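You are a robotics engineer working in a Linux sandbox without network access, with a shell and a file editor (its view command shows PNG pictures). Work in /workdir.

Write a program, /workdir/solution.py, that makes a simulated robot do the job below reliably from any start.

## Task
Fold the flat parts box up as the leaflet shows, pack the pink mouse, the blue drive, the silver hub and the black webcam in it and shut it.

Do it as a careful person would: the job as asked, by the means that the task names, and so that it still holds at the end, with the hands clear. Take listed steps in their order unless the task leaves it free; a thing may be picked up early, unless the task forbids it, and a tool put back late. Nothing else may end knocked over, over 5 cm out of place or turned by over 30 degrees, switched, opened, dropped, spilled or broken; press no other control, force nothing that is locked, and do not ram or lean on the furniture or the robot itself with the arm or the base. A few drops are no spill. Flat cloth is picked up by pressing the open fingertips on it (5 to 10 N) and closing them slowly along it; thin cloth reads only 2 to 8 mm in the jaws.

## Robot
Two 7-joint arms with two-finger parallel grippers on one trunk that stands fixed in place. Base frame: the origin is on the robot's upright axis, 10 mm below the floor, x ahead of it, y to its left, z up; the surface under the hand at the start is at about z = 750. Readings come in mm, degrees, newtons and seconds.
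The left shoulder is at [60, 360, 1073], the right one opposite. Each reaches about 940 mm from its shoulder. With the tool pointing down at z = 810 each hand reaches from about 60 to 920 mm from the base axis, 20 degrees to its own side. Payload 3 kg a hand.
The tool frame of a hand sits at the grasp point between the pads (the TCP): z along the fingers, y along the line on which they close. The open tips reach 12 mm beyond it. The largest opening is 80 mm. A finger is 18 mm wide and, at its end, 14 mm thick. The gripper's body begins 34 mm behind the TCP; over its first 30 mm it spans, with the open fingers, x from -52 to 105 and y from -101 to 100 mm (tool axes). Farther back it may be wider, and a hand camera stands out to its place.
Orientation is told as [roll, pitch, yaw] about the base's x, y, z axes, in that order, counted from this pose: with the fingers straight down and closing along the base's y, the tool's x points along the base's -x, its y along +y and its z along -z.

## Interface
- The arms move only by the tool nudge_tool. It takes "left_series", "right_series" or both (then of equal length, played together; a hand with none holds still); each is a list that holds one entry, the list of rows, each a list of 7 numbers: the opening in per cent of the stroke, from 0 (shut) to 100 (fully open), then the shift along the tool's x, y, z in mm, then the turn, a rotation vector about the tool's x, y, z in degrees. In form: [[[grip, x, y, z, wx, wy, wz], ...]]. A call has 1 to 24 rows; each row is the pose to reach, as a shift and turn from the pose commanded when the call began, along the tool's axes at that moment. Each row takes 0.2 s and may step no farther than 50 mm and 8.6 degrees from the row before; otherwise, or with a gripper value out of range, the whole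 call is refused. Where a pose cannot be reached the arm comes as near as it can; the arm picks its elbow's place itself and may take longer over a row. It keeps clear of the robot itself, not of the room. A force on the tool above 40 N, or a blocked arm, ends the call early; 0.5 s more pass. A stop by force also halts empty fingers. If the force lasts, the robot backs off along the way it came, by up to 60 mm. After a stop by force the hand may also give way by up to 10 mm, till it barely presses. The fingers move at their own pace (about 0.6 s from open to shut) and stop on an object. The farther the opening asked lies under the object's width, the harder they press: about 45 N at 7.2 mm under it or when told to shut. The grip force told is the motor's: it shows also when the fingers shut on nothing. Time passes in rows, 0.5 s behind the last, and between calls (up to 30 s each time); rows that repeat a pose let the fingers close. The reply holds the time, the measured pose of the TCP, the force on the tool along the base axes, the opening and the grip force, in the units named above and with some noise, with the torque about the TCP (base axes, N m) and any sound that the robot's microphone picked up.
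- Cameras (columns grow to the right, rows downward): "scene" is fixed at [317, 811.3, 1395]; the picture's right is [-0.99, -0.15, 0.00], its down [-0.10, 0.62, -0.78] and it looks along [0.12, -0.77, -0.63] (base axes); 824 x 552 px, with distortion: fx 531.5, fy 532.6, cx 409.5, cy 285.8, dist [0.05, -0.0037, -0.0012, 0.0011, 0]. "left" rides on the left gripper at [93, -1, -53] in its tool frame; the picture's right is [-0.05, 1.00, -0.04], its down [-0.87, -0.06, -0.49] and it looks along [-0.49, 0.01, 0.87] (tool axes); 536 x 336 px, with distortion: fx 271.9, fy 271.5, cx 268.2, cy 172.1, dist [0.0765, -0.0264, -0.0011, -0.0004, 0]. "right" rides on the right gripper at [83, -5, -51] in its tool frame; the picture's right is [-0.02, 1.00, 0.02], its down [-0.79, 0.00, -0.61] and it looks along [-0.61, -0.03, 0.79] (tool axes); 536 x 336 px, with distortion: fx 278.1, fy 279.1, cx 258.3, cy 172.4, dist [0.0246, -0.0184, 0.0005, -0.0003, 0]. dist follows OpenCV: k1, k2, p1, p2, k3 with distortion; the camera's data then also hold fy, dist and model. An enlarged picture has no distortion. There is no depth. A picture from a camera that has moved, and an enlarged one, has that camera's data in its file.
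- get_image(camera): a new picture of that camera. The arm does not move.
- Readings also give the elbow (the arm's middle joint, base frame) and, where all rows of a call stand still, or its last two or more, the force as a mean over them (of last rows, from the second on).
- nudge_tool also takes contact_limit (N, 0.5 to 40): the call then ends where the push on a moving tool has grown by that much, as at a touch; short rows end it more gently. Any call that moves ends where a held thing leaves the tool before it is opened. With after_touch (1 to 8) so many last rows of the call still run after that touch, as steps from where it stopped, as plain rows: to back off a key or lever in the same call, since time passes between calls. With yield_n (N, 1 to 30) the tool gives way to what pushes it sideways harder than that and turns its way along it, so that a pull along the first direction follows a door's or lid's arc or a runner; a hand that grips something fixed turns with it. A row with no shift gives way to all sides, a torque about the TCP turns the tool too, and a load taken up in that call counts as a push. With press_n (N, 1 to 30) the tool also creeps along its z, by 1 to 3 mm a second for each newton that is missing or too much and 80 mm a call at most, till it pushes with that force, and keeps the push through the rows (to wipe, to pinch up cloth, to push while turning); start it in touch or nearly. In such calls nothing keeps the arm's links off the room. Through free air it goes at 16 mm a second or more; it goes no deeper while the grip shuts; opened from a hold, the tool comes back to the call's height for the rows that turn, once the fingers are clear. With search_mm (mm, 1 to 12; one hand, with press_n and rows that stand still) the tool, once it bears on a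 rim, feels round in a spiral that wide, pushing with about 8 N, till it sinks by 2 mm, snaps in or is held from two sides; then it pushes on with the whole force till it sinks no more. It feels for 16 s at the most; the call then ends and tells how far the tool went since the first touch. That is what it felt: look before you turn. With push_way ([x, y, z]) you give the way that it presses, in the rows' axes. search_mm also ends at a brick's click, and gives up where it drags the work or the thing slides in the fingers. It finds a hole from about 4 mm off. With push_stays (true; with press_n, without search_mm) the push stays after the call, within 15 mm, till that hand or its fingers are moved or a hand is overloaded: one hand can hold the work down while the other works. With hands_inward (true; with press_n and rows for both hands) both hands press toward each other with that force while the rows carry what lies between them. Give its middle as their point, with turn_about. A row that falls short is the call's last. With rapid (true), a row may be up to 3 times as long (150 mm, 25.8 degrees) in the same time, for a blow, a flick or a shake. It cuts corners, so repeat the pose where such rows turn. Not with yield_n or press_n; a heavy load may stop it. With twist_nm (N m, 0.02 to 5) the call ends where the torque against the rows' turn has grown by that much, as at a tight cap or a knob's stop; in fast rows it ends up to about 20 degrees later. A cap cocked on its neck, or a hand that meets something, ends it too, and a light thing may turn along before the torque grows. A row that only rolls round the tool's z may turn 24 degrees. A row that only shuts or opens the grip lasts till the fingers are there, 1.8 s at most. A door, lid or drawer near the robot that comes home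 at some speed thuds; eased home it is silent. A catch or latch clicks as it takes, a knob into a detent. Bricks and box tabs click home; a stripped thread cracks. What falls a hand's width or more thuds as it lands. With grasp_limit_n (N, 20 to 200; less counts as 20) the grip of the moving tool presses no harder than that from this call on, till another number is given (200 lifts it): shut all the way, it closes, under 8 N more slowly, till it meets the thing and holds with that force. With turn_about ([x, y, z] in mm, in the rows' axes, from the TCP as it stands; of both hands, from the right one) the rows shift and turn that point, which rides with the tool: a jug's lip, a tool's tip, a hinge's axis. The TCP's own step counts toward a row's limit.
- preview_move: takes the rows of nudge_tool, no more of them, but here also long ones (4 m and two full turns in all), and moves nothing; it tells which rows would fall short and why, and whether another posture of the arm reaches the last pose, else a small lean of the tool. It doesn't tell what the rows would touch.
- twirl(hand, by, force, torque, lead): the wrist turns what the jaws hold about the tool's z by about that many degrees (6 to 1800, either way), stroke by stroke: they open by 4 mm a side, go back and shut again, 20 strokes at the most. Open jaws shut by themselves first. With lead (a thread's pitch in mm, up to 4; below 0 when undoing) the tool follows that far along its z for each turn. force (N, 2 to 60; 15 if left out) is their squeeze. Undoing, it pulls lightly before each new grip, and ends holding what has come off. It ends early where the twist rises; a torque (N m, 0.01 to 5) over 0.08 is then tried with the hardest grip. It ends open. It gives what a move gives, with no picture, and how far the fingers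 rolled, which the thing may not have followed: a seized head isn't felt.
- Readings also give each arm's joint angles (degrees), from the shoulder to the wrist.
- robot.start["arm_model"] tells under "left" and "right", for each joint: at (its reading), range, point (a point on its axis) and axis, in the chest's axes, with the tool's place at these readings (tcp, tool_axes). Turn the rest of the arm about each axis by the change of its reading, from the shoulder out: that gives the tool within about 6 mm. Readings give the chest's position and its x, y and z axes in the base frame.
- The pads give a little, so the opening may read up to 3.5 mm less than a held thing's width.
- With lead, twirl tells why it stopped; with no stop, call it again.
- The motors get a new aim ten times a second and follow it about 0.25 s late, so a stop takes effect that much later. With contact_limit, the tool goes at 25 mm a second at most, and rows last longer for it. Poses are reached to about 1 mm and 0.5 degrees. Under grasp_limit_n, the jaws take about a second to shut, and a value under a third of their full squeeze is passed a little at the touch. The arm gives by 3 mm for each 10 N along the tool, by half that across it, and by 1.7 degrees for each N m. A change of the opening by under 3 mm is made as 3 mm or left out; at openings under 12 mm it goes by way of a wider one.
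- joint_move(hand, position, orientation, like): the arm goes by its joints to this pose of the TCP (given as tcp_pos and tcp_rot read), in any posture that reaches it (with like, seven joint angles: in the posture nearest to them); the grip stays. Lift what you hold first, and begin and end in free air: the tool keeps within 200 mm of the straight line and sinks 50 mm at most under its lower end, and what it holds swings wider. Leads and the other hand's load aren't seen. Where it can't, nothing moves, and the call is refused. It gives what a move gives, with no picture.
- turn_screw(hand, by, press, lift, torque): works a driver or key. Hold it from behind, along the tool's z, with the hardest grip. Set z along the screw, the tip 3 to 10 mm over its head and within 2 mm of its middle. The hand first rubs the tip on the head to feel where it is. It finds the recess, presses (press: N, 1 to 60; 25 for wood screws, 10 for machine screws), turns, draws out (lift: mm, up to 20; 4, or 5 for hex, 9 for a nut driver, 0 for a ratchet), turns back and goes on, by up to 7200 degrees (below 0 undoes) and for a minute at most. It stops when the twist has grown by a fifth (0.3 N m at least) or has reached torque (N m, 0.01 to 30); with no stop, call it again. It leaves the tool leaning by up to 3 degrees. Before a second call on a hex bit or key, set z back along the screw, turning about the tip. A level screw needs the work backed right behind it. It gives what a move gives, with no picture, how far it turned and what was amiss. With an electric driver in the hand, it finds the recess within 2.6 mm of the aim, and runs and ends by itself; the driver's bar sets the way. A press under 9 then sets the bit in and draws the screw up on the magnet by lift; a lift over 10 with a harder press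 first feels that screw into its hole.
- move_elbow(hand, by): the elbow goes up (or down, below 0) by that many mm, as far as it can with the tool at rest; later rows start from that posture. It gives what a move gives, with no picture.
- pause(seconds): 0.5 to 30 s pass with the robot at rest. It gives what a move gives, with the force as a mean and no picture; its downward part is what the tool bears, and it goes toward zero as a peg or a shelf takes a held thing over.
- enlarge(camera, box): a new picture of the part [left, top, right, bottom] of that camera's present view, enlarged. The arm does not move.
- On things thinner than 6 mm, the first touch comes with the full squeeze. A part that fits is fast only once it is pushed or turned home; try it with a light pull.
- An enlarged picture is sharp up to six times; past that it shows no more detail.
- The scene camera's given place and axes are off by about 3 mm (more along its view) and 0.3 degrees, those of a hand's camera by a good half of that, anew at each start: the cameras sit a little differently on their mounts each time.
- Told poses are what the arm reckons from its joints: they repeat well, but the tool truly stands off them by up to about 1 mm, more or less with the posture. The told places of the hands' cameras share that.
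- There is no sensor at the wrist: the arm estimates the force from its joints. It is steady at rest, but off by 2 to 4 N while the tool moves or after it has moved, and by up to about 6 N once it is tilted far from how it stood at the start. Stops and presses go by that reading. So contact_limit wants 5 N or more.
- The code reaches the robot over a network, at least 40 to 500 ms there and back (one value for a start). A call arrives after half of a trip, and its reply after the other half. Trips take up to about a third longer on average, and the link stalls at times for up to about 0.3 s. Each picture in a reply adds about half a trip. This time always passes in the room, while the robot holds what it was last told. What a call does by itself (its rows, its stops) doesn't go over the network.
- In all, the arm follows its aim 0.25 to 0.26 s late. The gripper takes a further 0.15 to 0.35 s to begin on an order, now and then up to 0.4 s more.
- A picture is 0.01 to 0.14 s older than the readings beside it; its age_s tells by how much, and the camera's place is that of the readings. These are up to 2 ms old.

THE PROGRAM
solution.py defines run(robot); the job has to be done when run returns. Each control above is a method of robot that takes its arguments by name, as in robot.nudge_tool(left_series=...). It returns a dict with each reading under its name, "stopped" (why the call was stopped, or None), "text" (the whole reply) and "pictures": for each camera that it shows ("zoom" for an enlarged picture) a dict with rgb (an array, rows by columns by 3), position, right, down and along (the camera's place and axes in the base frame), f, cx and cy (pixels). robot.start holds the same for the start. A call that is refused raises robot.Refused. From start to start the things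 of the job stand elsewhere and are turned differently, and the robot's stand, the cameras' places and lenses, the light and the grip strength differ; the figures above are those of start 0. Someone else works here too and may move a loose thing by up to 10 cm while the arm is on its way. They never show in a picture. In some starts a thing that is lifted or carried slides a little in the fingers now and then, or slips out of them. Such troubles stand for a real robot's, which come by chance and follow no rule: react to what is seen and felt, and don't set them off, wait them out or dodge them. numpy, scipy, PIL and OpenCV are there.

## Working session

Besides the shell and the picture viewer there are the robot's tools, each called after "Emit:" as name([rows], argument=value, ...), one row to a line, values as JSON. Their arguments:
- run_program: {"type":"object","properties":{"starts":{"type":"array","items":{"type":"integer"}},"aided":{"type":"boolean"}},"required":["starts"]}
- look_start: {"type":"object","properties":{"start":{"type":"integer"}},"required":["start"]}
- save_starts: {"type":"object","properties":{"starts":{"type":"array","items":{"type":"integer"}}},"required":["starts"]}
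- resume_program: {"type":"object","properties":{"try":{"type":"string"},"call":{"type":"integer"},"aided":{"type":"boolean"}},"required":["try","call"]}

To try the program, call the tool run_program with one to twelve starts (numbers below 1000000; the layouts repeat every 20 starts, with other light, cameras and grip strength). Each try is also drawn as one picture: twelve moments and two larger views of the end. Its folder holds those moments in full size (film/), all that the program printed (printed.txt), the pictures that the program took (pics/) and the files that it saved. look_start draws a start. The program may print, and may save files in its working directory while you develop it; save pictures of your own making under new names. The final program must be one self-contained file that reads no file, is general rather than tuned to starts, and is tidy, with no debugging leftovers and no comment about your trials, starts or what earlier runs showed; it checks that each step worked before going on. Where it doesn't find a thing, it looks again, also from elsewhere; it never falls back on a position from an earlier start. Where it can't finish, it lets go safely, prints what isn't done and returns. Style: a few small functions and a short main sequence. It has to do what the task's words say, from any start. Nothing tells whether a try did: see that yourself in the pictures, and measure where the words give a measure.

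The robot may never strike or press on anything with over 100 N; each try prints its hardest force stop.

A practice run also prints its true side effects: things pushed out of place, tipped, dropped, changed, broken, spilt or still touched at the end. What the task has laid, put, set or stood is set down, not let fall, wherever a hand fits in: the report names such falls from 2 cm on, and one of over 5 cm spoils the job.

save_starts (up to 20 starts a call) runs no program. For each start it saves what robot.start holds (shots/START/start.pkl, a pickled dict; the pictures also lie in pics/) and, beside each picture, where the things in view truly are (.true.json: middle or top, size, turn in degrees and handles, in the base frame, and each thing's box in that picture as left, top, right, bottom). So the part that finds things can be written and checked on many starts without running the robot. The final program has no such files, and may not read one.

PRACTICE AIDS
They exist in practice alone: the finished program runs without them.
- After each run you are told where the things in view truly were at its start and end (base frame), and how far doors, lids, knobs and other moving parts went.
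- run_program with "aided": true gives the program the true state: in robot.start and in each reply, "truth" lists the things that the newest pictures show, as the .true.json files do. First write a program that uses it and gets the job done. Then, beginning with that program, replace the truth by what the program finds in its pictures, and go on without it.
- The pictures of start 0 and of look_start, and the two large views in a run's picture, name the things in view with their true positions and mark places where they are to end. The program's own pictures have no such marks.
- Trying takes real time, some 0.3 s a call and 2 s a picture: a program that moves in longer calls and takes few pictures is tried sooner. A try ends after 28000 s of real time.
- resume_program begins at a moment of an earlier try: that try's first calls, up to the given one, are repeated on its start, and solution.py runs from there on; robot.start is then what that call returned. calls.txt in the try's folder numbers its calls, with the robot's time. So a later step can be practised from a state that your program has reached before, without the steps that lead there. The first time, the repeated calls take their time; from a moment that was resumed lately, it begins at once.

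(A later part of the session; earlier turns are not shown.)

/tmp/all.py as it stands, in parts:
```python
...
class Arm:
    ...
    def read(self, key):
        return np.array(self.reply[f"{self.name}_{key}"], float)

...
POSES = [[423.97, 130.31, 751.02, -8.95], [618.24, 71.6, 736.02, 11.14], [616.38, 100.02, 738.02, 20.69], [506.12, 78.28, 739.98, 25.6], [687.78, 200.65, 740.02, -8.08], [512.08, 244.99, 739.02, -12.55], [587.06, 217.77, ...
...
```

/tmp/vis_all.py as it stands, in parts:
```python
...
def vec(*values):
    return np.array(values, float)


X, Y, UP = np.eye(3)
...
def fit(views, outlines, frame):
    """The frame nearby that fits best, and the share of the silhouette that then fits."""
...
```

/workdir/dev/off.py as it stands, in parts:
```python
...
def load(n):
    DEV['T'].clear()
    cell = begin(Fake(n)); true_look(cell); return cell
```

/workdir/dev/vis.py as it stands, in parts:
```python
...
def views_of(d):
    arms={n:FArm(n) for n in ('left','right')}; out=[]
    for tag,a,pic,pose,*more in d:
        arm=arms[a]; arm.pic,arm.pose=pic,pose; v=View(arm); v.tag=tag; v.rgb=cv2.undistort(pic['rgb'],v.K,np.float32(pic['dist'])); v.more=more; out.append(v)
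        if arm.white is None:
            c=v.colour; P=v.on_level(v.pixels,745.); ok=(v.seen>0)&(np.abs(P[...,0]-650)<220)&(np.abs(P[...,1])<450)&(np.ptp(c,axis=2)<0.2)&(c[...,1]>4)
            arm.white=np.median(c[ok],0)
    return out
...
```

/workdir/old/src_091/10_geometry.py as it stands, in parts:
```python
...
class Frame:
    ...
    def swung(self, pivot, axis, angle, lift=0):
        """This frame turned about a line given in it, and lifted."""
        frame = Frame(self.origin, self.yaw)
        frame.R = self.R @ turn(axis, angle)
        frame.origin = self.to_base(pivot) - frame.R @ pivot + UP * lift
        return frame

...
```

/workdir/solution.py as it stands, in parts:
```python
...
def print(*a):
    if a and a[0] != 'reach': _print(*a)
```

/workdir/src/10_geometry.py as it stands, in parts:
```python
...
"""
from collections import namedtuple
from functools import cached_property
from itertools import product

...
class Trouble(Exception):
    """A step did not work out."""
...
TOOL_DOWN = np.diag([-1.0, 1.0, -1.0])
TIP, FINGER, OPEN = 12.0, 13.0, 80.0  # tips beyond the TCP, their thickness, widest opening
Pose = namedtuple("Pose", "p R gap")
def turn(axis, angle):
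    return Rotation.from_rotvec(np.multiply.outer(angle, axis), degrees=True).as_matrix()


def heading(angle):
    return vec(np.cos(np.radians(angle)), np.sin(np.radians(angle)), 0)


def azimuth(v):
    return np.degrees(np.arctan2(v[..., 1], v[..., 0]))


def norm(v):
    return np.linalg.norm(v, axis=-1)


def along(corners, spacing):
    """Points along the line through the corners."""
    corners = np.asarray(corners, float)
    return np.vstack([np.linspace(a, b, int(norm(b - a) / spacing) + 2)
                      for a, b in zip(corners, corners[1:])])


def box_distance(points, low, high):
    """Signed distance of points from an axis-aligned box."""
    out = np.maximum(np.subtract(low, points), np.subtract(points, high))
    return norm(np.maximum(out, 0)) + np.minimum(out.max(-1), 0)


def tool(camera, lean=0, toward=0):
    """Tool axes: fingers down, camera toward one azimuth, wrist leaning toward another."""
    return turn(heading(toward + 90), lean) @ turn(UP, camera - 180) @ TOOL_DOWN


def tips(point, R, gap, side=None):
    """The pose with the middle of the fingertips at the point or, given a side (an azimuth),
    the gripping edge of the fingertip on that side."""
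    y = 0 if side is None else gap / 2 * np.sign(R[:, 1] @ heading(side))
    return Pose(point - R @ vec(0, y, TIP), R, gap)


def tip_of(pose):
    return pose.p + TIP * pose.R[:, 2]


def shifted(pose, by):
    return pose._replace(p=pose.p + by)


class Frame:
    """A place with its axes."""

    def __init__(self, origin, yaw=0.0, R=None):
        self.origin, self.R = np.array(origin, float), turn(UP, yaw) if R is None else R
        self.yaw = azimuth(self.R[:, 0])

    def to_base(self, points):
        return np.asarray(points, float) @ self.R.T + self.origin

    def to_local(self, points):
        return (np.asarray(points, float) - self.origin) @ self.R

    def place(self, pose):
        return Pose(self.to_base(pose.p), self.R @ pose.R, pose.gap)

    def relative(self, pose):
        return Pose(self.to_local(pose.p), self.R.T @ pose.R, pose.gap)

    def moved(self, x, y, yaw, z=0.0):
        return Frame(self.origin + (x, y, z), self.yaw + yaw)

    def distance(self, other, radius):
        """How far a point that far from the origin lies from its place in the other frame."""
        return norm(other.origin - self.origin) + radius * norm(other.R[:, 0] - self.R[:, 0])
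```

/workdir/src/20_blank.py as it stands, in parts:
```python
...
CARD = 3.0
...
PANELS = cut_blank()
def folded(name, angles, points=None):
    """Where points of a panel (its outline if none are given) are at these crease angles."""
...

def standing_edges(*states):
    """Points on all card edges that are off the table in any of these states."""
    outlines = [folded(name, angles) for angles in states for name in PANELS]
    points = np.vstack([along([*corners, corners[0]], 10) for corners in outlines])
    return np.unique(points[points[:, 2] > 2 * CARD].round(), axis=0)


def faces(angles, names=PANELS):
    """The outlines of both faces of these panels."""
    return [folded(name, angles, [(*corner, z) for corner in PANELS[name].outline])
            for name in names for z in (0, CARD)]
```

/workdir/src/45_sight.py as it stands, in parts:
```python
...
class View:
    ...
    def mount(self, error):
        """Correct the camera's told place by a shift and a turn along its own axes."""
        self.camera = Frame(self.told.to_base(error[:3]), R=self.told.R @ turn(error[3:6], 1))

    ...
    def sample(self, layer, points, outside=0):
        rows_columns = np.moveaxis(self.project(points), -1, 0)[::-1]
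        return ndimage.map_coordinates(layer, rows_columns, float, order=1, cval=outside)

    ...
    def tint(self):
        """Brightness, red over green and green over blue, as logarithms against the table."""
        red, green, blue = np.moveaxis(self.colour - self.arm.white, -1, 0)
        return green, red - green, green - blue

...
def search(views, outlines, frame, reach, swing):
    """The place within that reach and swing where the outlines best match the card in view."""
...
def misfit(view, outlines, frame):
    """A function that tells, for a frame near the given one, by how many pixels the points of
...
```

```bash
cd /workdir && cat > /tmp/t2.py <<'E'
exec(open('/workdir/dev/vis.py').read())
SP=vec(2,2,4,.25,.25,.25,1)
def calibrate(views, frame, free_z=False):
    arms=list({v.arm.name:v.arm for v in views}.values())
    x=np.zeros(4+7*len(arms))
    for _ in range(2):
        misses=[misfit(v,faces({}),frame.moved(*x[:4])) for v in views]
        def res(x):
            for a,m in zip(arms,x[4:].reshape(-1,7)): a.mount=m
            for v in views: v.mount(v.arm.mount)
            return np.concatenate([[x[3]*(0.1 if free_z else 100)],2*(x[4:].reshape(-1,7)/SP).ravel(),*[m(frame.moved(*x[:4])) for m in misses]])
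        r=least_squares(res,x,loss='soft_l1' if not _ else 'cauchy',max_nfev=30); x=r.x; res(x)
    return frame.moved(*x[:4]), np.mean(np.abs(r.fun)<1.5)
for n in range(10):
    d,T=pickle.load(open(f'/workdir/runs/092_start{n}/data.pkl','rb')); x,y,z,a=POSES[n]; true=Frame((x,y,z-1.5),a)
    for fz in (False,True):
        V=views_of(d); t=time.time()
        f,q=fit(V[:2],faces({}),true.moved(2,2,.5))
        use=V[:2]+[v for v in V if v.tag=='blank']
        f,q=calibrate(use,f,fz)
        print(n,len(use),f.origin-true.origin,'%.2f q%.2f %.1fs'%(f.yaw-a,q,time.time()-t),*[V[k].arm.mount.round(1) for k in (1,0)] if not fz else '')
        if not fz:
          for v in V[3:]:
            g,q=fit([v],faces({}),search([v],faces({}),true.moved(7,-9,2),24,8)); 
            if q>.5: print('  ',v.arm.name[0],(g.origin-true.origin)[:2],'%.1f'%(g.yaw-a),end='')
          print()
E
python3 /tmp/t2.py
```

```text
0 9 [ 0.  -0.2  0. ] -0.18 q0.95 0.8s [ 1.8 -2.8  2.5  0.   0.   0.1  1. ] [-0.1 -0.8  1.6 -0.1  0.   0.2  0.8]
   l [0.1 0.2] -0.2   l [ 0.1 -0.1] -0.1   l [-0.1 -0.1] -0.2   l [-0.  0.] -0.2   r [-0.  -0.2] -0.2   r [ 0.4 -0.4] -0.2   r [ 0.1 -0.4] -0.2   r [-1.1 -0.3] 0.3   r [-0.7 -0.1] 0.1
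0 9 [ 0.  -0.2  2.3] -0.18 q0.95 0.8s
1 8 [0.3 0.2 0. ] -0.01 q0.95 0.7s [-1.2  0.2  3.9 -0.3  0.   0.1  0.5] [-0.6  0.4  0.5 -0.1  0.3 -0.1  0.2]
   l [0.2 0.1] -0.1   l [0.4 0.4] 0.0   l [0.3 0.5] -0.0   r [0.2 0.2] 0.0   r [ 0.2 -0.2] 0.0   r [ 0.4 -0.2] 0.0   r [-0.8 -1.8] -0.0   r [ 1.6 -2.6] -0.5
1 8 [0.3 0.2 0. ] -0.01 q0.95 0.7s
2 8 [0.4 0.1 0. ] -0.04 q0.95 0.8s [-0.2  0.2  1.9 -0.   0.  -0.   0.4] [-0.9  0.8  0.6 -0.3  0.3 -0.2  0.4]
   l [0.5 0.2] -0.0   l [0.7 0.4] -0.0   l [0.6 0.4] -0.0   r [0.1 0. ] -0.0   r [ 0.3 -0.5] 0.0   r [0.3 0.1] -0.1   r [ 3.1 -2.4] -0.5   r [ 0.6 -3.8] -0.6
2 8 [0.4 0.1 0.2] -0.04 q0.95 0.8s
3 8 [-0.6 -0.3  0. ] -0.16 q0.95 0.7s [ 2.7 -0.3  5.1 -0.4 -0.1 -0.1  0.3] [-0.3  0.4  3.4 -0.1  0.1  0.1  0.5]
   l [-0.7 -0.4] -0.2   l [-0.5 -0.1] -0.2   l [-0.6 -0.2] -0.2   r [-0.9  0. ] -0.2   r [-1.  -0.8] -0.1   r [-0.4 -0.7] -0.1   r [ 5.9 -1.2] -2.0   r [-2.6 -1. ] 0.1   r [-1.  -0.2] -0.2
3 8 [-0.6 -0.3  0.6] -0.16 q0.95 0.7s
4 8 [0.1 0.5 0. ] 0.00 q0.96 0.7s [ 0.  -0.4  1.3 -0.1 -0.2 -0.1  0.5] [ 0.2 -0.5  0.4 -0.1 -0.1 -0.2  0.5]
   l [-0.   0.7] -0.0   l [0.2 0.6] 0.1   l [0.2 1.3] -0.0   l [0.1 0.4] -0.0   r [-0.1  0.3] -0.0   r [0.3 0.1] 0.0   r [ 0.9 -3.6] -0.5   r [ 1.3 -2.9] -0.6
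4 8 [0.1 0.5 1. ] 0.00 q0.96 0.7s
5 7 [-0.6  0.3 -0. ] -0.07 q0.94 0.7s [ 3.5 -0.1 -1.1 -0.2 -0.2 -0.1  0.9] [3.  0.4 1.7 0.2 0.  0.1 0.9]
   l [-0.9  0.1] -0.1   l [-0.6  0.5] -0.1   l [-0.6  0.9] -0.1   l [-0.5  0.1] -0.0   r [-0.6  0.3] -0.1
5 7 [-0.6  0.3 -0.1] -0.07 q0.94 0.7s
6 9 [ 0.5 -0.5  0. ] 0.16 q0.93 0.8s [ 1.2  0.5 -1.2  0.   0.1 -0.2  0.9] [ 2.2 -0.6  1.9 -0.5  0.1 -0.2  0.6]
   l [ 0.5 -0.3] 0.1   l [ 0.5 -0.1] 0.2   l [0.5 0.2] 0.1   l [0.3 0. ] 0.1   r [ 0.6 -1.4] 0.2   r [ 1.8 -1.1] 0.3   r [ 0.7 -1.9] 0.0   r [ 1.2 -3.6] 0.1   r [ 1.2 -3.6] 0.1   r [ 1.9 -1. ] 0.8
6 9 [ 0.6 -0.5  1.2] 0.16 q0.93 0.8s
7 9 [ 0.3 -0.7  0. ] -0.35 q0.92 0.8s [ 2.3  2.2  3.1  0.1 -0.2  0.2  0.8] [ 0.4  0.  -0.6 -0.2  0.   0.3  0.8]
   l [0.3 0.2] -0.3   l [ 0.6 -0.6] -0.3   l [ 0.2 -0.2] -0.3   l [ 0.5 -0.1] -0.4   r [ 0.2 -1.3] -0.4   r [ 0.2 -1.1] -0.3   r [-0.1 -1.2] -0.4   r [-1.6 -3.5] 0.4
7 9 [ 0.3 -0.7  0.3] -0.35 q0.92 0.9s
8 9 [ 0.7 -0.7  0. ] -0.28 q0.95 0.8s [ 0.8  0.8  0.5 -0.2  0.1  0.3  0.6] [-0.2 -0.8  1.8 -0.1 -0.1  0.1  0.6]
   l [ 1.2 -0.9] -0.3   l [ 0.9 -0.7] -0.2   l [ 1.3 -0.3] -0.2   l [ 1.1 -1.7] -0.4   r [ 0.6 -0.4] -0.3   r [0.3 0.2] -0.2   r [0.5 0.3] -0.3   r [-0.6 -0.9] -0.2   r [-0.1 -1.5] -0.2   l [ 1.4 -1.8] -0.3
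8 9 [ 0.7 -0.7  0.9] -0.28 q0.95 0.8s
9 7 [ 0.4 -0.7 -0. ] -0.03 q0.92 0.7s [ 2.2  1.1  2.9 -0.1 -0.2 -0.   0.9] [-2.2  0.4 -0.5 -0.3  0.1 -0.3  1. ]
   l [ 0.2 -1. ] 0.1   l [-0.1  0.4] 0.0   l [-0.1 -0.7] -0.1   r [ 0.7 -1.4] -0.1   r [ 0.5 -0.3] -0.0
9 7 [ 0.4 -0.7 -0.8] -0.03 q0.92 0.7s
```

```bash
cd /workdir && cat > /tmp/t3.py <<'E'
exec(open('/workdir/dev/vis.py').read())
rows=[]
for n in range(10):
    d,T=pickle.load(open(f'/workdir/runs/092_start{n}/data.pkl','rb')); x,y,z,a=POSES[n]; V=views_of(d); col=[]
    for name in ('silver hub','black webcam','blue drive','pink mouse'):
        t=T[name]; F=Frame((*t['centre'][:2],z-1.5+t['size'][2]*(1 if 'hub' in name else .5)), t['yaw'] + 90 * (t['size'][1] > t['size'][0]))
        g=np.moveaxis(np.mgrid[-40:40,-70:70,0:1][[1,0,2]],0,-1)[:,:,0]
        for v in [V[0],([v for v in V if v.tag==name]+[V[2]])[0]]:
            col.append(np.dstack([v.sample(np.exp(v.colour[...,k]-v.arm.white[k])*190,F.to_base(g)) for k in (2,1,0)]))
    rows.append(np.vstack(col))
cv2.imwrite('pics/m.png',np.clip(np.hstack(rows),0,255).astype(np.uint8))
E
python3 /tmp/t3.py
```

```text
(no output)
```

View /workdir/pics/m.png

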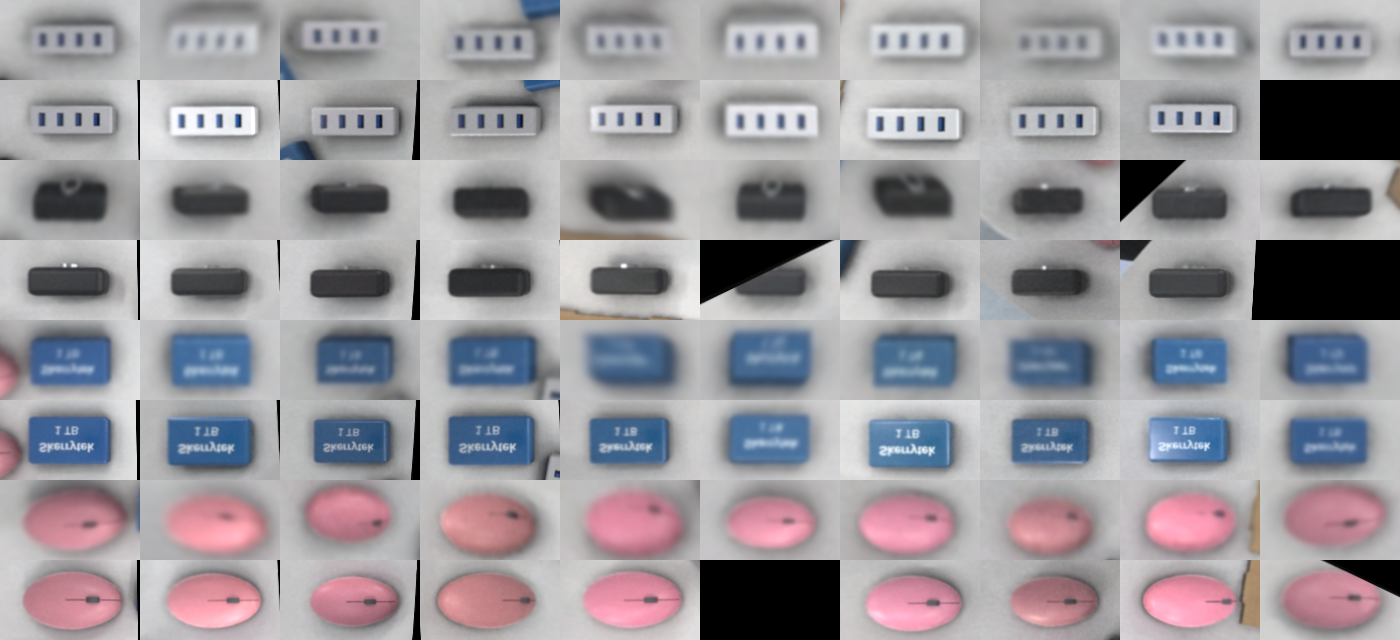

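```bash
cd /workdir && grep -h "stopped in\|out of reach" runs/0[6-9]*/printed.txt | sed 's/#[0-9]*//; s/[0-9.]\+/N/g' | sort | uniq -c | sort -rn | head -12
cat > src/46_things.py <<'E'
# ---------------------------------------------------------------- the loose things

Kind = namedtuple("Kind", "size level likeness shape place")
THINGS = {
    "pink mouse": Kind(
        vec(92, 54, 31), 14, lambda view: 3 * (view.tint[1] - view.tint[2]) - 0.3,
        lambda x, y: np.hypot(x / 46, y / 27) < 1, Frame((-50, -20, CARD), 133)),
    "blue drive": Kind(
        vec(75, 45, 17), 9, lambda view: -2.5 * (view.tint[1] + view.tint[2]) - 0.4,
        lambda x, y: (x < 40) & (y < 24), Frame((-21, 48, CARD), 0)),
    "silver hub": Kind(  # known by its row of four dark ports
        vec(88, 30, 18), 18, lambda view: 2 * ndimage.black_tophat(view.tint[0], 15),
        lambda x, y: (x < 36) & (np.abs(x % 19 - 9.5) < 3.5) & (y < 7), Frame((56, 24, CARD), 117)),
    "black webcam": Kind(
        vec(72, 31, 26), 13, lambda view: -2 * (view.colour - view.arm.white).max(2) - 0.9,
        lambda x, y: (x < 39) & (y < 16), Frame((21, -25, CARD), 134)),
}
LIKE_ENOUGH = 0.62


def square_grid(reach, spacing):
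    steps = np.arange(-reach, reach + 1, spacing)
    return np.dstack(np.meshgrid(steps, steps, 0))


def spot(view, name, around, reach):
    """How well the thing matches the picture within that reach of a point, and where it does."""
    kind, grid, patch = THINGS[name], around + square_grid(reach + 60, 2), square_grid(60, 2)
    likeness = view.sample(np.clip(kind.likeness(view), 0, 1) * view.seen, grid + UP * kind.level)
    ripple = np.indices(likeness.shape).sum(0) % 2 * 0.06  # keeps faint marks from matching
    picture, best = np.float32(ndimage.gaussian_filter(likeness, 1) + ripple), (0, None)
    for yaw in range(0, 180, 3):
        x, y, _ = np.moveaxis(np.abs(Frame((0, 0, 0), yaw).to_local(patch)), -1, 0)
        near = np.float32((x < kind.size[0] / 2 + 12) & (y < kind.size[1] / 2 + 12))
        pattern = ndimage.gaussian_filter(np.float32(kind.shape(x, y)), 1.2)
        scores = cv2.matchTemplate(picture, pattern, cv2.TM_CCOEFF_NORMED, mask=near)
        _, score, _, (column, row) = cv2.minMaxLoc(scores)
        if score > best[0]:
            best = score, Frame(grid[row + 30, column + 30], yaw)
    return best


E
cat > /tmp/t4.py <<'E'
exec(open('/workdir/dev/vis.py').read())
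ims=[]
for n in range(10):
    d,T=pickle.load(open(f'/workdir/runs/092_start{n}/data.pkl','rb')); x,y,z,a=POSES[n]; V=views_of(d); z-=1.5; t0=time.time()
    print(n,end=' ')
    for name in THINGS:
        t=T[name]; F=Frame((*t['centre'][:2],z), t['yaw'] + 90 * (t['size'][1] > t['size'][0]))
        print('|',name[-3:],end=' ')
        for v in V[:3]:
            s,f=spot(v,name,vec(560,-100,z),320); print('%.2f%s'%(s,'' if f and norm(f.origin-F.origin)<20 else 'X'),end=' ')
        for v in V:
            if v.tag==name: s,f=spot(v,name,F.origin+(11,-7,0),110); print('%.2f'%s,F.to_local(f.origin)[:2].round(),'%.0f'%((f.yaw-F.yaw+90)%180-90),end=' ')
    print('%.0fs'%(time.time()-t0))
    g=vec(540,100,z)+square_grid(560,4)[::-1,30:200]
    im=np.zeros(g.shape)
    for v in V[:2]:
        c=np.dstack([v.sample(np.clip(128+v.tint[k]*(100,600,600)[k],1,255)*v.seen,g) for k in (2,0,1)])
        own=(c.min(2)>0)&((im.min(2)==0)|(g[...,1]>0)); im[own]=c[own]
    ims.append(im)
cv2.imwrite('pics/m.png',np.hstack(ims).astype(np.uint8))
E
python3 /tmp/t4.py
```

```text
     10     stopped in row N (left hand): N N 
      6 the right arm: stopped in row N (right hand): the force on the tool passed its limit at N N (the readings are from after the stop); the commanded pose is now the measured one
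      6     stopped in row N (right hand): N N 
      3 the right arm: stopped in row N (left hand): the force on the tool passed its limit at N N (the readings are from after the stop); the commanded pose is now the measured one
      3     stopped in row N (right hand): the held thing left the tool; the commanded pose is now the measured one
      3     stopped in row N (left hand): the held thing left the tool; the commanded pose is now the measured one
      1 the right arm: stopped in row N (right hand): the held thing left the tool; the commanded pose is now the measured one
      1 the right arm: out of reach
      1 the left arm: stopped in row N (left hand): the force on the tool passed its limit at N N (the readings are from after the stop); the commanded pose is now the measured one box N,N,-N bw=N f=-N fw=N iw=N lbe=N lfe=N ls=N lw=N l=N rbe=N rs=N rw=N wt=N
      1 the left arm: stopped in row N (left hand): the force on the tool passed its limit at N N (the readings are from after the stop); the commanded pose is now the measured one
      1 <run_path>NTrouble: the right arm: stopped in row N (left hand): the force on the tool passed its limit at N N (the readings are from after the stop); the commanded pose is now the measured one
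      1 <run_path>NTrouble: the left arm: stopped in row N (left hand): the force on the tool passed its limit at N N (the readings are from after the stop); the commanded pose is now the measured one
0 | use 0.94 0.20X 0.84 0.95 [1. 1.] -1 | ive 0.97 0.25X 0.05X 0.93 [-1. -1.] 1 | hub 0.63X 0.66X 0.59X 0.66 [-1. -0.] -2 | cam 0.87 0.80 0.93 0.96 [-1.  1.] -1 26s
1 | use 0.96 0.93 0.99 0.99 [3. 0.] -2 | ive 0.95 0.84 0.17X 0.91 [-0.  1.] -2 | hub 0.65X 0.59X 0.62X 0.73 [-1. -0.] 1 | cam 0.91 0.56X 0.20X 0.92 [1. 3.] 1 26s
2 | use 0.98 0.73 0.16X 0.96 [3. 2.] -2 | ive 0.93 0.71 0.85 0.91 [1. 0.] 3 | hub 0.65X 0.63X 0.63X 0.67 [ 1. -1.] 1 | cam 0.96 0.75X 0.62X 0.96 [1. 3.] 1 25s
3 | use 0.97 0.16X 0.02X 0.98 [-4.  1.] 2 | ive 0.94 0.81 0.87 0.89 [1. 1.] 1 | hub 0.63X 0.60X 0.67X 0.64 [-1.  1.] 0 | cam 0.96 0.88X 0.59X 0.96 [-1.  0.] -2 26s
4 | use 0.87 0.86 0.97 0.96 [ 0. -1.] -2 | ive 0.95 0.54X 0.95 0.92 [-1.  1.] -1 | hub 0.58X 0.60X 0.59X 0.73 [-1. -1.] -2 | cam 0.80 0.70X 0.91 0.92 [1. 1.] 1 26s
5 | use 0.98 0.51 0.11X | ive 0.95 0.94 0.95 | hub 0.63X 0.66 0.61X | cam 0.85 0.89 0.78 24s
6 | use 0.97 0.03X 0.06X 0.98 [3. 3.] -1 | ive 0.94 0.87 0.94 0.90 [-0.  3.] 1 | hub 0.66X 0.65X 0.61X 0.68 [1. 4.] -1 | cam 0.87 0.85 0.92 0.94 [-0.  4.] -1 26s
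7 | use 0.96 0.98 0.07X 0.94 [3. 2.] -2 | ive 0.94 0.95 0.92 0.91 [0. 1.] 0 | hub 0.63X 0.62X 0.60X 0.68 [1. 1.] 1 | cam 0.89 0.88 0.63X 0.94 [0. 1.] 2 26s
8 | use 0.98 0.38X 0.03X 0.99 [1. 1.] 1 | ive 0.95 0.01X 0.25X 0.91 [-1. -1.] 1 | hub 0.58X 0.65X 0.59X 0.63 [-0. -1.] -1 | cam 0.95 0.84X 0.50X 0.95 [-2.  3.] 0 26s
9 | use 0.94 0.86 0.97 | ive 0.97 0.88 0.95 | hub 0.66X 0.63X 0.67X | cam 0.96 0.97 0.84X 25s
```

View /workdir/pics/m.png

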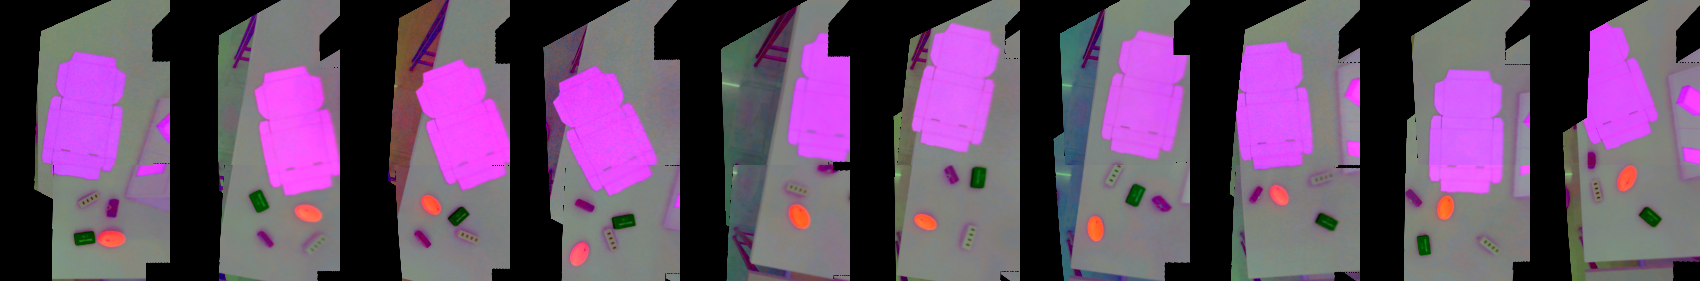

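```bash
cd /workdir && for r in 079 080; do awk '/^def run/{g=1} g' runs/${r}_start5/solution.py; done; grep -n -A6 "def swung" old/src_091/10_geometry.py; tail -32 runs/079_start5/printed.txt | cut -c1-130; python3 - <<'E'
import json
for n in range(20):
    T={}
    for c in ('scene','left','right'):
        d=json.load(open(f'shots/{n}/pics/000_{c}.true.json')); 
        for t in (d if isinstance(d,list) else d.get('things',d)): T[t['name']]=t
    print(n,[k for k in ('box leaflet','pink mouse','blue drive','silver hub','black webcam') if k not in T],end=' ')
print(T['box leaflet'],list(T))
E
```

```text
def run(robot):
    cell = begin(robot)
    true_look(cell); box = cell.box; L, R = cell.arms
    cam = 0 if (box.R @ X) @ R.aim.R[:, 0] > 0 else 180
    at = lambda y, z, gap, lean=0, x=0: box.pose((x, y, z), box.tool(cam, lean, -90), gap)
    def go(*a, **k):
        for i in range(3):
            try: R.move(at(*a), step=k.pop('step', 4), **k); break
            except Trouble as e:
                if 'left the tool' not in str(e): raise
        log('go', R)
    try:
        go(-70, 16, 28); go(-70, 7, 28, -10); go(-73, 7, 0, -10, settle=3, grasp_limit_n=200)
        for lean in (-6, -2, 2, 6, 10, 14):
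            go(-83.5 + R.measured().gap / 2, 8, 0, lean, settle=2)
        go(-78, 8, 0, 0, settle=2); go(-78, 8, 0, -8, settle=2)
        go(-75, 10, 30, settle=2)
        rise(cell, R); log('off', R)
        stand_by(cell, R)
        L.grip(30); stand_by(cell, L); log('off', L); print(state(True))
    except Trouble as e:
        print(e)
    snap(cell)
def run(robot):
    cell = begin(robot)
    true_look(cell); box = cell.box; L, R = cell.arms
    try:
        arm, (top,) = reach(cell, [(R, [box.pose((0, -77, 50), box.tool(c), 80)]) for c in (-90, 90)])
        R.move(top, step=15); R.move(shifted(top, -3 * UP), step=3); R.press(-UP, 25, settle=12); log('top', R); print(R.reply['text'][-300:])
        rise(cell, R); log('off', R)
        hold_front_wall(cell)
        overfold_ear(cell, 'left back ear'); overfold_ear(cell, 'right back ear')
        R.grip(30); rise(cell, R)
        attempt(cell, L, 'flap', 0, 90, 160)
        attempt(cell, L, 'right wing', 215, 90, 160)
        attempt(cell, L, 'left wing', 215, -90, 160)
        stand_by(cell, L); print(state(True))
    except Trouble as e:
        print(e)
    snap(cell, (0, 100, 30), 260)
67:    def swung(self, pivot, axis, angle, lift=0):
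68-        """This frame turned about a line given in it, and lifted."""
69-        frame = Frame(self.origin, self.yaw)
70-        frame.R = self.R @ turn(axis, angle)
71-        frame.origin = self.to_base(pivot) - frame.R @ pivot + UP * lift
72-        return frame
73-
   #0 stopped in row 3 (right hand): the held thing left the tool; the commanded pose is now the measured one
#5 go r [  1. -70.  17.] ln0 F [0. 1. 4.] g28/28:1N box 525,211,-18 fw=88 iw=52 lbe=70 lfe=90 ls=92 rbe=73 rs=90 wt=97 
#6 go r [  1. -70.  10.] ln10 F [-1. -5.  9.] g29/28:5N box 526,212,-18 iw=60 
#7 go r [  1. -75.  10.] ln9 F [ -2. -12.  12.] g11/0:39N box 526,215,-19 fw=91 iw=110 wt=70 
#8 go r [  0. -78.  10.] ln5 F [-0. -3.  6.] g10/0:36N box 525,212,-18  
#9 go r [  1. -78.  10.] ln2 F [-1. -0.  6.] g9/0:32N box 525,211,-18  
#10 go r [  0. -78.  10.] ln1 F [2. 1. 4.] g9/0:32N box 524,210,-18  
#11 go r [  0. -78.  10.] ln5 F [4. 6. 4.] g10/0:36N box 524,210,-18 wt=69 
#12 go r [  0. -78.  10.] ln9 F [2. 6. 4.] g11/0:39N box 524,209,-18 iw=112 
#13 go r [  1. -77.   9.] ln13 F [1. 3. 5.] g12/0:39N box 524,209,-18  
#14 go r [  1. -78.   8.] ln0 F [0. 3. 3.] g9/0:33N box 525,210,-18 iw=99 wt=81 
#15 go r [  0. -78.   9.] ln7 F [-0. -3.  5.] g10/0:36N box 525,212,-18  
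#16 go r [ -0. -76.   9.] ln0 F [-1. -0.  2.] g30/30:0N box 525,211,-18  
#17 off r [  1. -75.  93.] ln0 F [-1. -1. -0.] g30/30:0N box 525,211,-18  
#21 off l [-125.  209.  240.] ln0 F [-0.  1. -0.] g30/30:0N box 525,211,-18  
box 525,211,-18 bw=-0 f=1 fw=89 iw=98 lbe=70 lfe=90 ls=92 lw=0 l=0 rbe=73 rs=90 rw=1 wt=81
0 [] 1 ['box leaflet'] 2 [] 3 ['box leaflet'] 4 ['box leaflet'] 5 ['box leaflet'] 6 ['box leaflet'] 7 [] 8 ['box leaflet'] 9 [] 10 ['box leaflet'] 11 ['box leaflet'] 12 ['box leaflet'] 13 [] 14 [] 15 ['box leaflet'] 16 [] 17 [] 18 ['box leaflet'] 19 ['box leaflet'] Traceback (most recent call last):
  File "<stdin>", line 8, in <module>
KeyError: 'box leaflet'
```

```bash
cd /workdir && cat > src/30_arm.py <<'E'
# ---------------------------------------------------------------- the arms

HAND_BOXES = [((-22, -101, -60), (22, 101, -34)), ((-32, -101, -140), (32, 101, -60)),
              ((-52, -40, -80), (-20, 40, -40)), ((20, -12, -95), (80, 12, -55))]
FINGER_BOXES = [((-9, 0, -7), (9, FINGER, TIP)), ((-10, 4, -16), (10, 20, -7)),
                ((-11, 8, -34), (11, 26, -16))]


class Arm:
    """One arm: a model of its links, and the calls that move it. Poses are in the box frame."""

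    def __init__(self, cell, name):
        start = cell.robot.start
        self.cell, self.robot, self.name = cell, cell.robot, name
        self.model = {key: np.array(value) for key, value in start["arm_model"][name].items()}
        self.chest = vec(*start["chest position"])
        self.shoulder = self.chest + self.model["point"][0]
        self.sign = self.model["axis"][0][2]
        self.commanded = hand = cell.box.place(self.measured())
        self.camera = (start["pictures"][name]["position"] - hand.p) @ hand.R
        self.mount = np.zeros(7)  # the camera's error: shift, turn, and pixels lost at an edge
        self.white = None         # the table's colour in that camera

    @property
    def aim(self):
        return self.cell.box.relative(self.commanded)

    @aim.setter
    def aim(self, pose):
        self.commanded = self.cell.box.place(pose)

    def read(self, key):
        return np.array(self.cell.reply[f"{self.name}_{key}"], float)

    def measured(self):
        R = Rotation.from_euler("xyz", self.read("tcp_rot"), degrees=True).as_matrix() @ TOOL_DOWN
        return self.cell.box.relative(Pose(self.read("tcp_pos"), R, float(self.read("finger_gap"))))

    def force(self):
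        return self.read("contact_force") @ self.cell.box.R

    def joints(self):
        return self.read("joint angles")

    def links(self, q):
        """Joint points, joint axes, tool place and tool axes for rows of joint angles."""
        R, shift, points, axes = np.tile(np.eye(3), (len(q), 1, 1)), self.chest, [], []
        model = self.model
        for axis, point, angle in zip(model["axis"], model["point"], (q - model["at"]).T):
            points.append(R @ point + shift)
            axes.append(R @ axis)
            R = R @ turn(axis, angle)
            shift = points[-1] - R @ point
        return np.array(points), np.array(axes), R @ model["tcp"] + shift, R @ model["tool_axes"].T

    def solve(self, poses, swivel=0.0):
        """Joint angles for the poses, and the degrees to spare before a joint's limit."""
        p, R, _ = map(np.array, zip(*map(self.cell.box.place, poses)))
        q = np.tile(vec(0, 15, 0, 120, 0, 50, 0), (len(p), 1))
        bearing = azimuth(p - 200 * R[:, :, 2] - self.shoulder)
        q[:, 0], q[:, 2] = self.sign * bearing - 0.8 * swivel, swivel
        q[:, 6] = self.sign * (bearing - azimuth(R[:, :, 0]) + 180)
        liked = q.copy()
        for pull in [0.6] * 9 + [0] * 3:
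            points, axes, at, now = self.links(q)
            error = np.hstack([(p - at) / 300, np.cross(now, R, axis=1).sum(2) / 2])[..., None]
            J = np.dstack([np.cross(axes, at - points) / 300, axes]).transpose(1, 2, 0)
            Jt = J.transpose(0, 2, 1)
            step = np.radians((liked - q) * (0, 0, pull, 0, pull, 0, 0))[..., None]
            step = (step + Jt @ np.linalg.solve(J @ Jt + 1e-4 * np.eye(6), error - J @ step))[..., 0]
            q += np.degrees(step / np.maximum(1, 2 * np.abs(step).max(1, keepdims=True)))
        q[:, 6] = (q[:, 6] + 225) % 360 - 225
        low, high = self.model["range"].T
        low = np.maximum(low, (-180, -180, -180, 35, -180, -180, -360))  # the elbow stays bent
        spare = np.minimum(q - low, high - q).min(1)
        return q, np.where(norm(error[..., 0]) < 0.003, spare, -90)

    def balls(self, q):
        """The arm as balls (centres, radii): first its foot, last its hand."""
        (_, shoulder, _, elbow, wrist, _, flange), axes, p, R = self.links(np.atleast_2d(q))
        x, y, z = R.transpose(2, 0, 1)
        upper, fore = self.sign * axes[2], self.sign * axes[4]
        balls = [(shoulder - UP * d, r) for d, r in ((290, 90), (200, 68), (120, 64))]
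        balls += [(shoulder + axes[1] * d, 62) for d in (-60, 60)]
        balls += [(shoulder + upper * d, 60) for d in (130, 235)]
        balls += [(elbow + axes[3] * d, 58) for d in (-55, 55)]
        balls += [(wrist - fore * d + axes[5] * s, r) for d, s, r in (
            (295, 0, 58), (220, 0, 58), (175, 45, 45), (130, 72, 35), (90, 82, 35), (50, 88, 36),
            (0, 82, 50), (0, 35, 50), (0, -5, 50))]
        balls += [(flange - z * d, 48) for d in (145, 107, 71, 35)]
        balls += [(p - z * d + y * s, r) for d, r in ((120, 30), (88, 34), (58, 27))
                  for s in (-77, -38, 0, 38, 77)]
        balls += [(p - z * 62 - x * 28 + y * s, 27) for s in (-25, 25)]
        balls += [(p + R @ (self.camera - (3, 0, 8)), 26)]
        return np.stack([ball[0] for ball in balls], 1), vec(*[ball[1] for ball in balls])

    def clearance(self, pose, q, card, things):
        """How far the hand and the forearm stay from points on the card and on things,
        and the fingers from the latter."""
        points = np.vstack([card, things, UP * 1e4])
        local = (points - pose.p) @ pose.R
        boxes = HAND_BOXES + [(self.camera - (22, 18, 26), self.camera + (15, 18, 10))]
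        gaps = [box_distance(local, *box).min() for box in boxes]
        local[:, 1] = np.abs(local[:, 1]) - pose.gap / 2
        gaps += [box_distance(local[len(card):], *box).min() for box in FINGER_BOXES]
        centres, radii = self.balls(q)
        return min(*gaps, (cdist(self.cell.box.to_base(points), centres[0]) - radii)[:, :22].min())

    def jump(self, pose, q):
        """Go to the pose by the joints."""
        p, R, _ = self.cell.box.place(pose)
        angles = Rotation.from_matrix(R @ TOOL_DOWN).as_euler("xyz", degrees=True)
        try:
            self.cell.reply = self.robot.joint_move(hand=self.name, position=p.tolist(),
                                                    orientation=angles.tolist(), like=q.tolist())
        except self.robot.Refused as refusal:
            raise Trouble(f"the {self.name} arm finds no way: {refusal}") from None
        self.aim = pose._replace(gap=self.aim.gap)
        self.check()

    def move(self, *poses, step=30, settle=0, **options):
        """Go through the poses in straight lines, at most step mm a row. Card that slides out
        of the fingers does not end the move."""
        path = [self.aim]
        for pose in poses:
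            last = path[-1]
            swing = Rotation.from_matrix(last.R.T @ pose.R).as_rotvec(degrees=True)
            count = int(max(norm(pose.p - last.p) / step, norm(swing) / 6)) + 1
            path += [Pose(last.p + (pose.p - last.p) * t, last.R @ turn(swing, t), pose.gap)
                     for t in np.arange(1, count + 1) / count]
        path = path[1:] + path[-1:] * settle
        while path:
            part, path, (p, R, _) = path[:24], path[24:], self.aim
            rows = vec(*[(np.clip(100 * pose.gap / OPEN, 0, 100), *(pose.p - p) @ R,
                          *Rotation.from_matrix(R.T @ pose.R).as_rotvec(degrees=True)) for pose in part])
            self.cell.reply = self.robot.nudge_tool(**{f"{self.name}_series": [rows.tolist()]}, **options)
            self.aim = part[-1]
            if slid := re.search(r"row (\d+).*left the tool", self.cell.reply["stopped"] or ""):
                self.sync()
                return self.move(*part[min(int(slid[1]), len(part)) - 1:], *path, step=step, **options)
            self.check()

    def check(self):
        reply = self.cell.reply
        if reply["stopped"] or "out of reach" in reply["text"]:
            self.sync()
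            raise Trouble(f"the {self.name} arm {reply['stopped'] or 'does not reach'}")

    def sync(self):
        """Take the measured pose as the commanded one; right after a stop and in free air."""
        self.aim = self.measured()._replace(gap=self.aim.gap)

    def grip(self, gap, **options):
        self.move(self.aim._replace(gap=gap), settle=1, **options)

    def press(self, way, force, *poses, **options):
        """Push that way with that force while going through the poses."""
        self.move(*poses, press_n=force, push_way=(way @ self.aim.R).tolist(), **options)

    def back_off(self, *shifts, step=20):
        """Leave a contact by these shifts, one after the other."""
        self.move(*[shifted(self.aim, by) for by in np.cumsum(shifts, 0)], step=step)
        self.sync()


E
cat > src/40_plan.py <<'E'
# ---------------------------------------------------------------- keeping clear

LEAFLET_HALF, LEAFLET_HEIGHT, LEAFLET_SLOPE = 210.0, 265.0, 54.0
ARM_MARGIN, LEAFLET_MARGIN, AMPLE = 22.0, 6.0, 20.0
SWIVELS = vec(0, -30, 30, -55, 55)

# A way to do something: poses to go through, the card's standing edges at each of them
# (or at all of them), and what else tells this way from the others.
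Way = namedtuple("Way", "arm poses card how", defaults=(None, None))


class Cell:
    """The two arms and what is known about the table."""

    def __init__(self, robot):
        self.robot, self.reply = robot, robot.start
        self.box = Frame((0, 0, 750))            # the plain table frame until the box is found
        self.angles = dict.fromkeys(PANELS, 0.0)  # how far each panel is folded
        self.leaflet = None                      # frame in the middle of its foot, x into it
        self.things = {}                         # frames of the loose things
        self.arms = self.left, self.right = Arm(self, "left"), Arm(self, "right")

    def other(self, arm):
        return self.right if arm is self.left else self.left


def leaflet_distance(cell, points):
    if cell.leaflet is None:
        return points[..., 2] - cell.box.origin[2] - LEAFLET_HEIGHT
    x, y, z = np.moveaxis(cell.leaflet.to_local(points), -1, 0)
    cos, sin, _ = heading(LEAFLET_SLOPE)
    face = np.maximum.reduce([z * cos - x * sin, z - LEAFLET_HEIGHT, -x])
    beside = np.abs(y) - LEAFLET_HALF
    return np.where(beside > 0, np.hypot(np.maximum(face, 0), beside), face)


def room(cell, arm, q, others):
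    """For rows of joint angles, the mm to spare from the leaflet, the table, the arm's own
    foot and the other arm with those joint angles."""
    (centres, radii), (theirs, their_radii) = arm.balls(q), cell.other(arm).balls(others)
    apart = (cdist(centres.reshape(-1, 3), theirs[0]) - their_radii).min(1)
    spare = [leaflet_distance(cell, centres) - radii - LEAFLET_MARGIN,
             2 * (centres[:, 3:22, 2] - radii[3:22] - cell.box.origin[2]),
             apart.reshape(len(centres), -1) - radii - ARM_MARGIN]
    spare += [norm(centres[:, 15:] - centres[:, [k]]) - radii[15:] - radii[k] - 10 for k in range(5)]
    return np.min([part.min(1) for part in spare], 0)


def travel(cell, arm, pose, swivel=0.0):
    """Take the hand through free air to the pose, by a detour if the direct way is tight."""
    start, end = arm.joints(), arm.solve([pose], swivel)[0][0]
    lowest = cell.box.origin[2] + min(arm.aim.p[2], pose.p[2]) - 12

    def spare_along(a, b):
        t = np.linspace(0, 1, 13)[:, None, None]
        path = (a * (1 - t) + b * t).reshape(-1, 7)
        return np.minimum(room(cell, arm, path, cell.other(arm).joints()),
                          2 * (arm.links(path)[2][:, 2] - lowest)).reshape(13, -1)

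    direct = spare_along(start, end)
    enough = min(direct[0, 0], direct[-1, 0], AMPLE) - 3
    if direct.min() < enough:
        detours = [Pose(p + vec(dx, -arm.sign * dy, dz) @ cell.box.R, cell.box.R.T @ R, pose.gap)
                   for p, R in product((arm.aim.p, pose.p), arm.links(np.linspace(start, end, 5))[3])
                   for dx, dy, dz in product((-80, 0, 80), (0, 70, 160), (20, 110))]
        via, spare = arm.solve(detours)
        spare = np.min([spare_along(start, via).min(0), spare_along(via, end).min(0), 3 * spare], 0)
        best = np.argmax(np.minimum(spare, enough) - (norm(via - start) + norm(via - end)) / 200)
        if max(spare[best], direct.min()) < min(enough, -8):
            raise Trouble(f"the {arm.name} arm has no clear way")
        if spare[best] > direct.min():
            arm.jump(detours[best], via[best])
    arm.jump(pose, end)


def safe_height(cell):
    """The height at which the fingertips pass over the card and see it well."""
    return standing_edges(cell.angles)[:, 2].max(initial=70) + 40


def rise(cell, arm, height=None):
    """Lift the fingertips straight up to a safe height."""
    missing = (height or safe_height(cell)) - tip_of(arm.measured())[2]
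    if missing > 3:
        arm.back_off(UP * missing)


def overhead(cell, arm, x, y, height):
    """The pose over a place in the base frame, with the camera looking away from the robot."""
    return tips(cell.box.to_local((x, y, cell.box.origin[2] + height)), tool(180 - cell.box.yaw),
                arm.aim.gap)


def parking(cell, arm):
    return overhead(cell, arm, 380, -arm.sign * 600, 300)


def stand_by(cell, arm):
    """Take the arm to its own side, out of the other one's way."""
    if norm(parking(cell, arm).p - arm.aim.p) > 30:
        rise(cell, arm)
        travel(cell, arm, parking(cell, arm))


def hovering(cell, pose):
    return shifted(pose, UP * max(0, safe_height(cell) - tip_of(pose)[2]))


def rate(cell, way, others, things):
    """How well the arm goes that way (-inf: not at all), and the elbow's swivel for it."""
    arm, path = way.arm, [hovering(cell, way.poses[0]), *way.poses]
    q, spare = arm.solve(path * len(SWIVELS), np.repeat(SWIVELS, len(path)))
    spare = np.minimum(room(cell, arm, q, others), 3 * (spare - 2)).reshape(len(SWIVELS), -1).min(1)
    q = q.reshape(len(SWIVELS), -1, 7)
    spare = np.minimum(spare.clip(max=AMPLE), 70 - np.abs(np.diff(q, axis=1)).max((1, 2)))
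    cards = way.card or [standing_edges(cell.angles)]
    for k in np.flatnonzero(spare > -8):
        gap = min(map(arm.clearance, way.poses, q[k, 1:], cycle(cards), cycle([things])))
        spare[k] = min(spare[k], 4 * gap)
    scores = np.where(spare > -8, spare - np.abs(SWIVELS) / 12, -np.inf)
    return scores.max(), SWIVELS[np.argmax(scores)]


def reach(cell, ways, alone=True, touching=None):
    """Choose one of the ways, of equal ones the first, and take its hand over its first pose.
    Unless the other hand is needed where it is, that one makes room."""
    def others(arm):
        other = cell.other(arm)
        return other.solve([parking(cell, other)])[0] if alone else other.joints()

    things = cell.box.to_local(thing_points(cell, but=touching))
    scores, swivels = zip(*[rate(cell, way, others(way.arm), things) for way in ways])
    best = int(np.argmax(scores - np.linspace(0, 8, len(ways))))
    if scores[best] == -np.inf:
        raise Trouble("no hand finds room")
    way = ways[best]
    if alone:
        stand_by(cell, cell.other(way.arm))
    rise(cell, way.arm)
    travel(cell, way.arm, hovering(cell, way.poses[0]), swivels[best])
    return way


E
python3 - <<'E'
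import re
p='/workdir/src/10_geometry.py'; s=open(p).read()
s=s.replace("from collections import namedtuple\n","import re\nfrom collections import namedtuple\n").replace("import product","import cycle, product")
s=s.replace('''class Frame:''','''def swung(pivot, axis, angle):
    """The frame that is turned about the line through the pivot."""
    return Frame(pivot - turn(axis, angle) @ pivot, R=turn(axis, angle))


class Frame:''')
open(p,'w').write(s)
p='/workdir/src/20_blank.py'; s=open(p).read()
a=s.index('def standing_edges'); b=s.index('def faces')
s=s[:a]+'''def edges(angles, spacing=12):
    """Points along the edges of all panels."""
    outlines = [folded(name, angles) for name in PANELS]
    return np.vstack([along([*corners, corners[0]], spacing) for corners in outlines])


def standing_edges(angles):
    points = edges(angles)
    return points[points[:, 2] > 2 * CARD]


'''+s[b:]+'\n'
open(p,'w').write(s)
E
```

```text
(no output)
```

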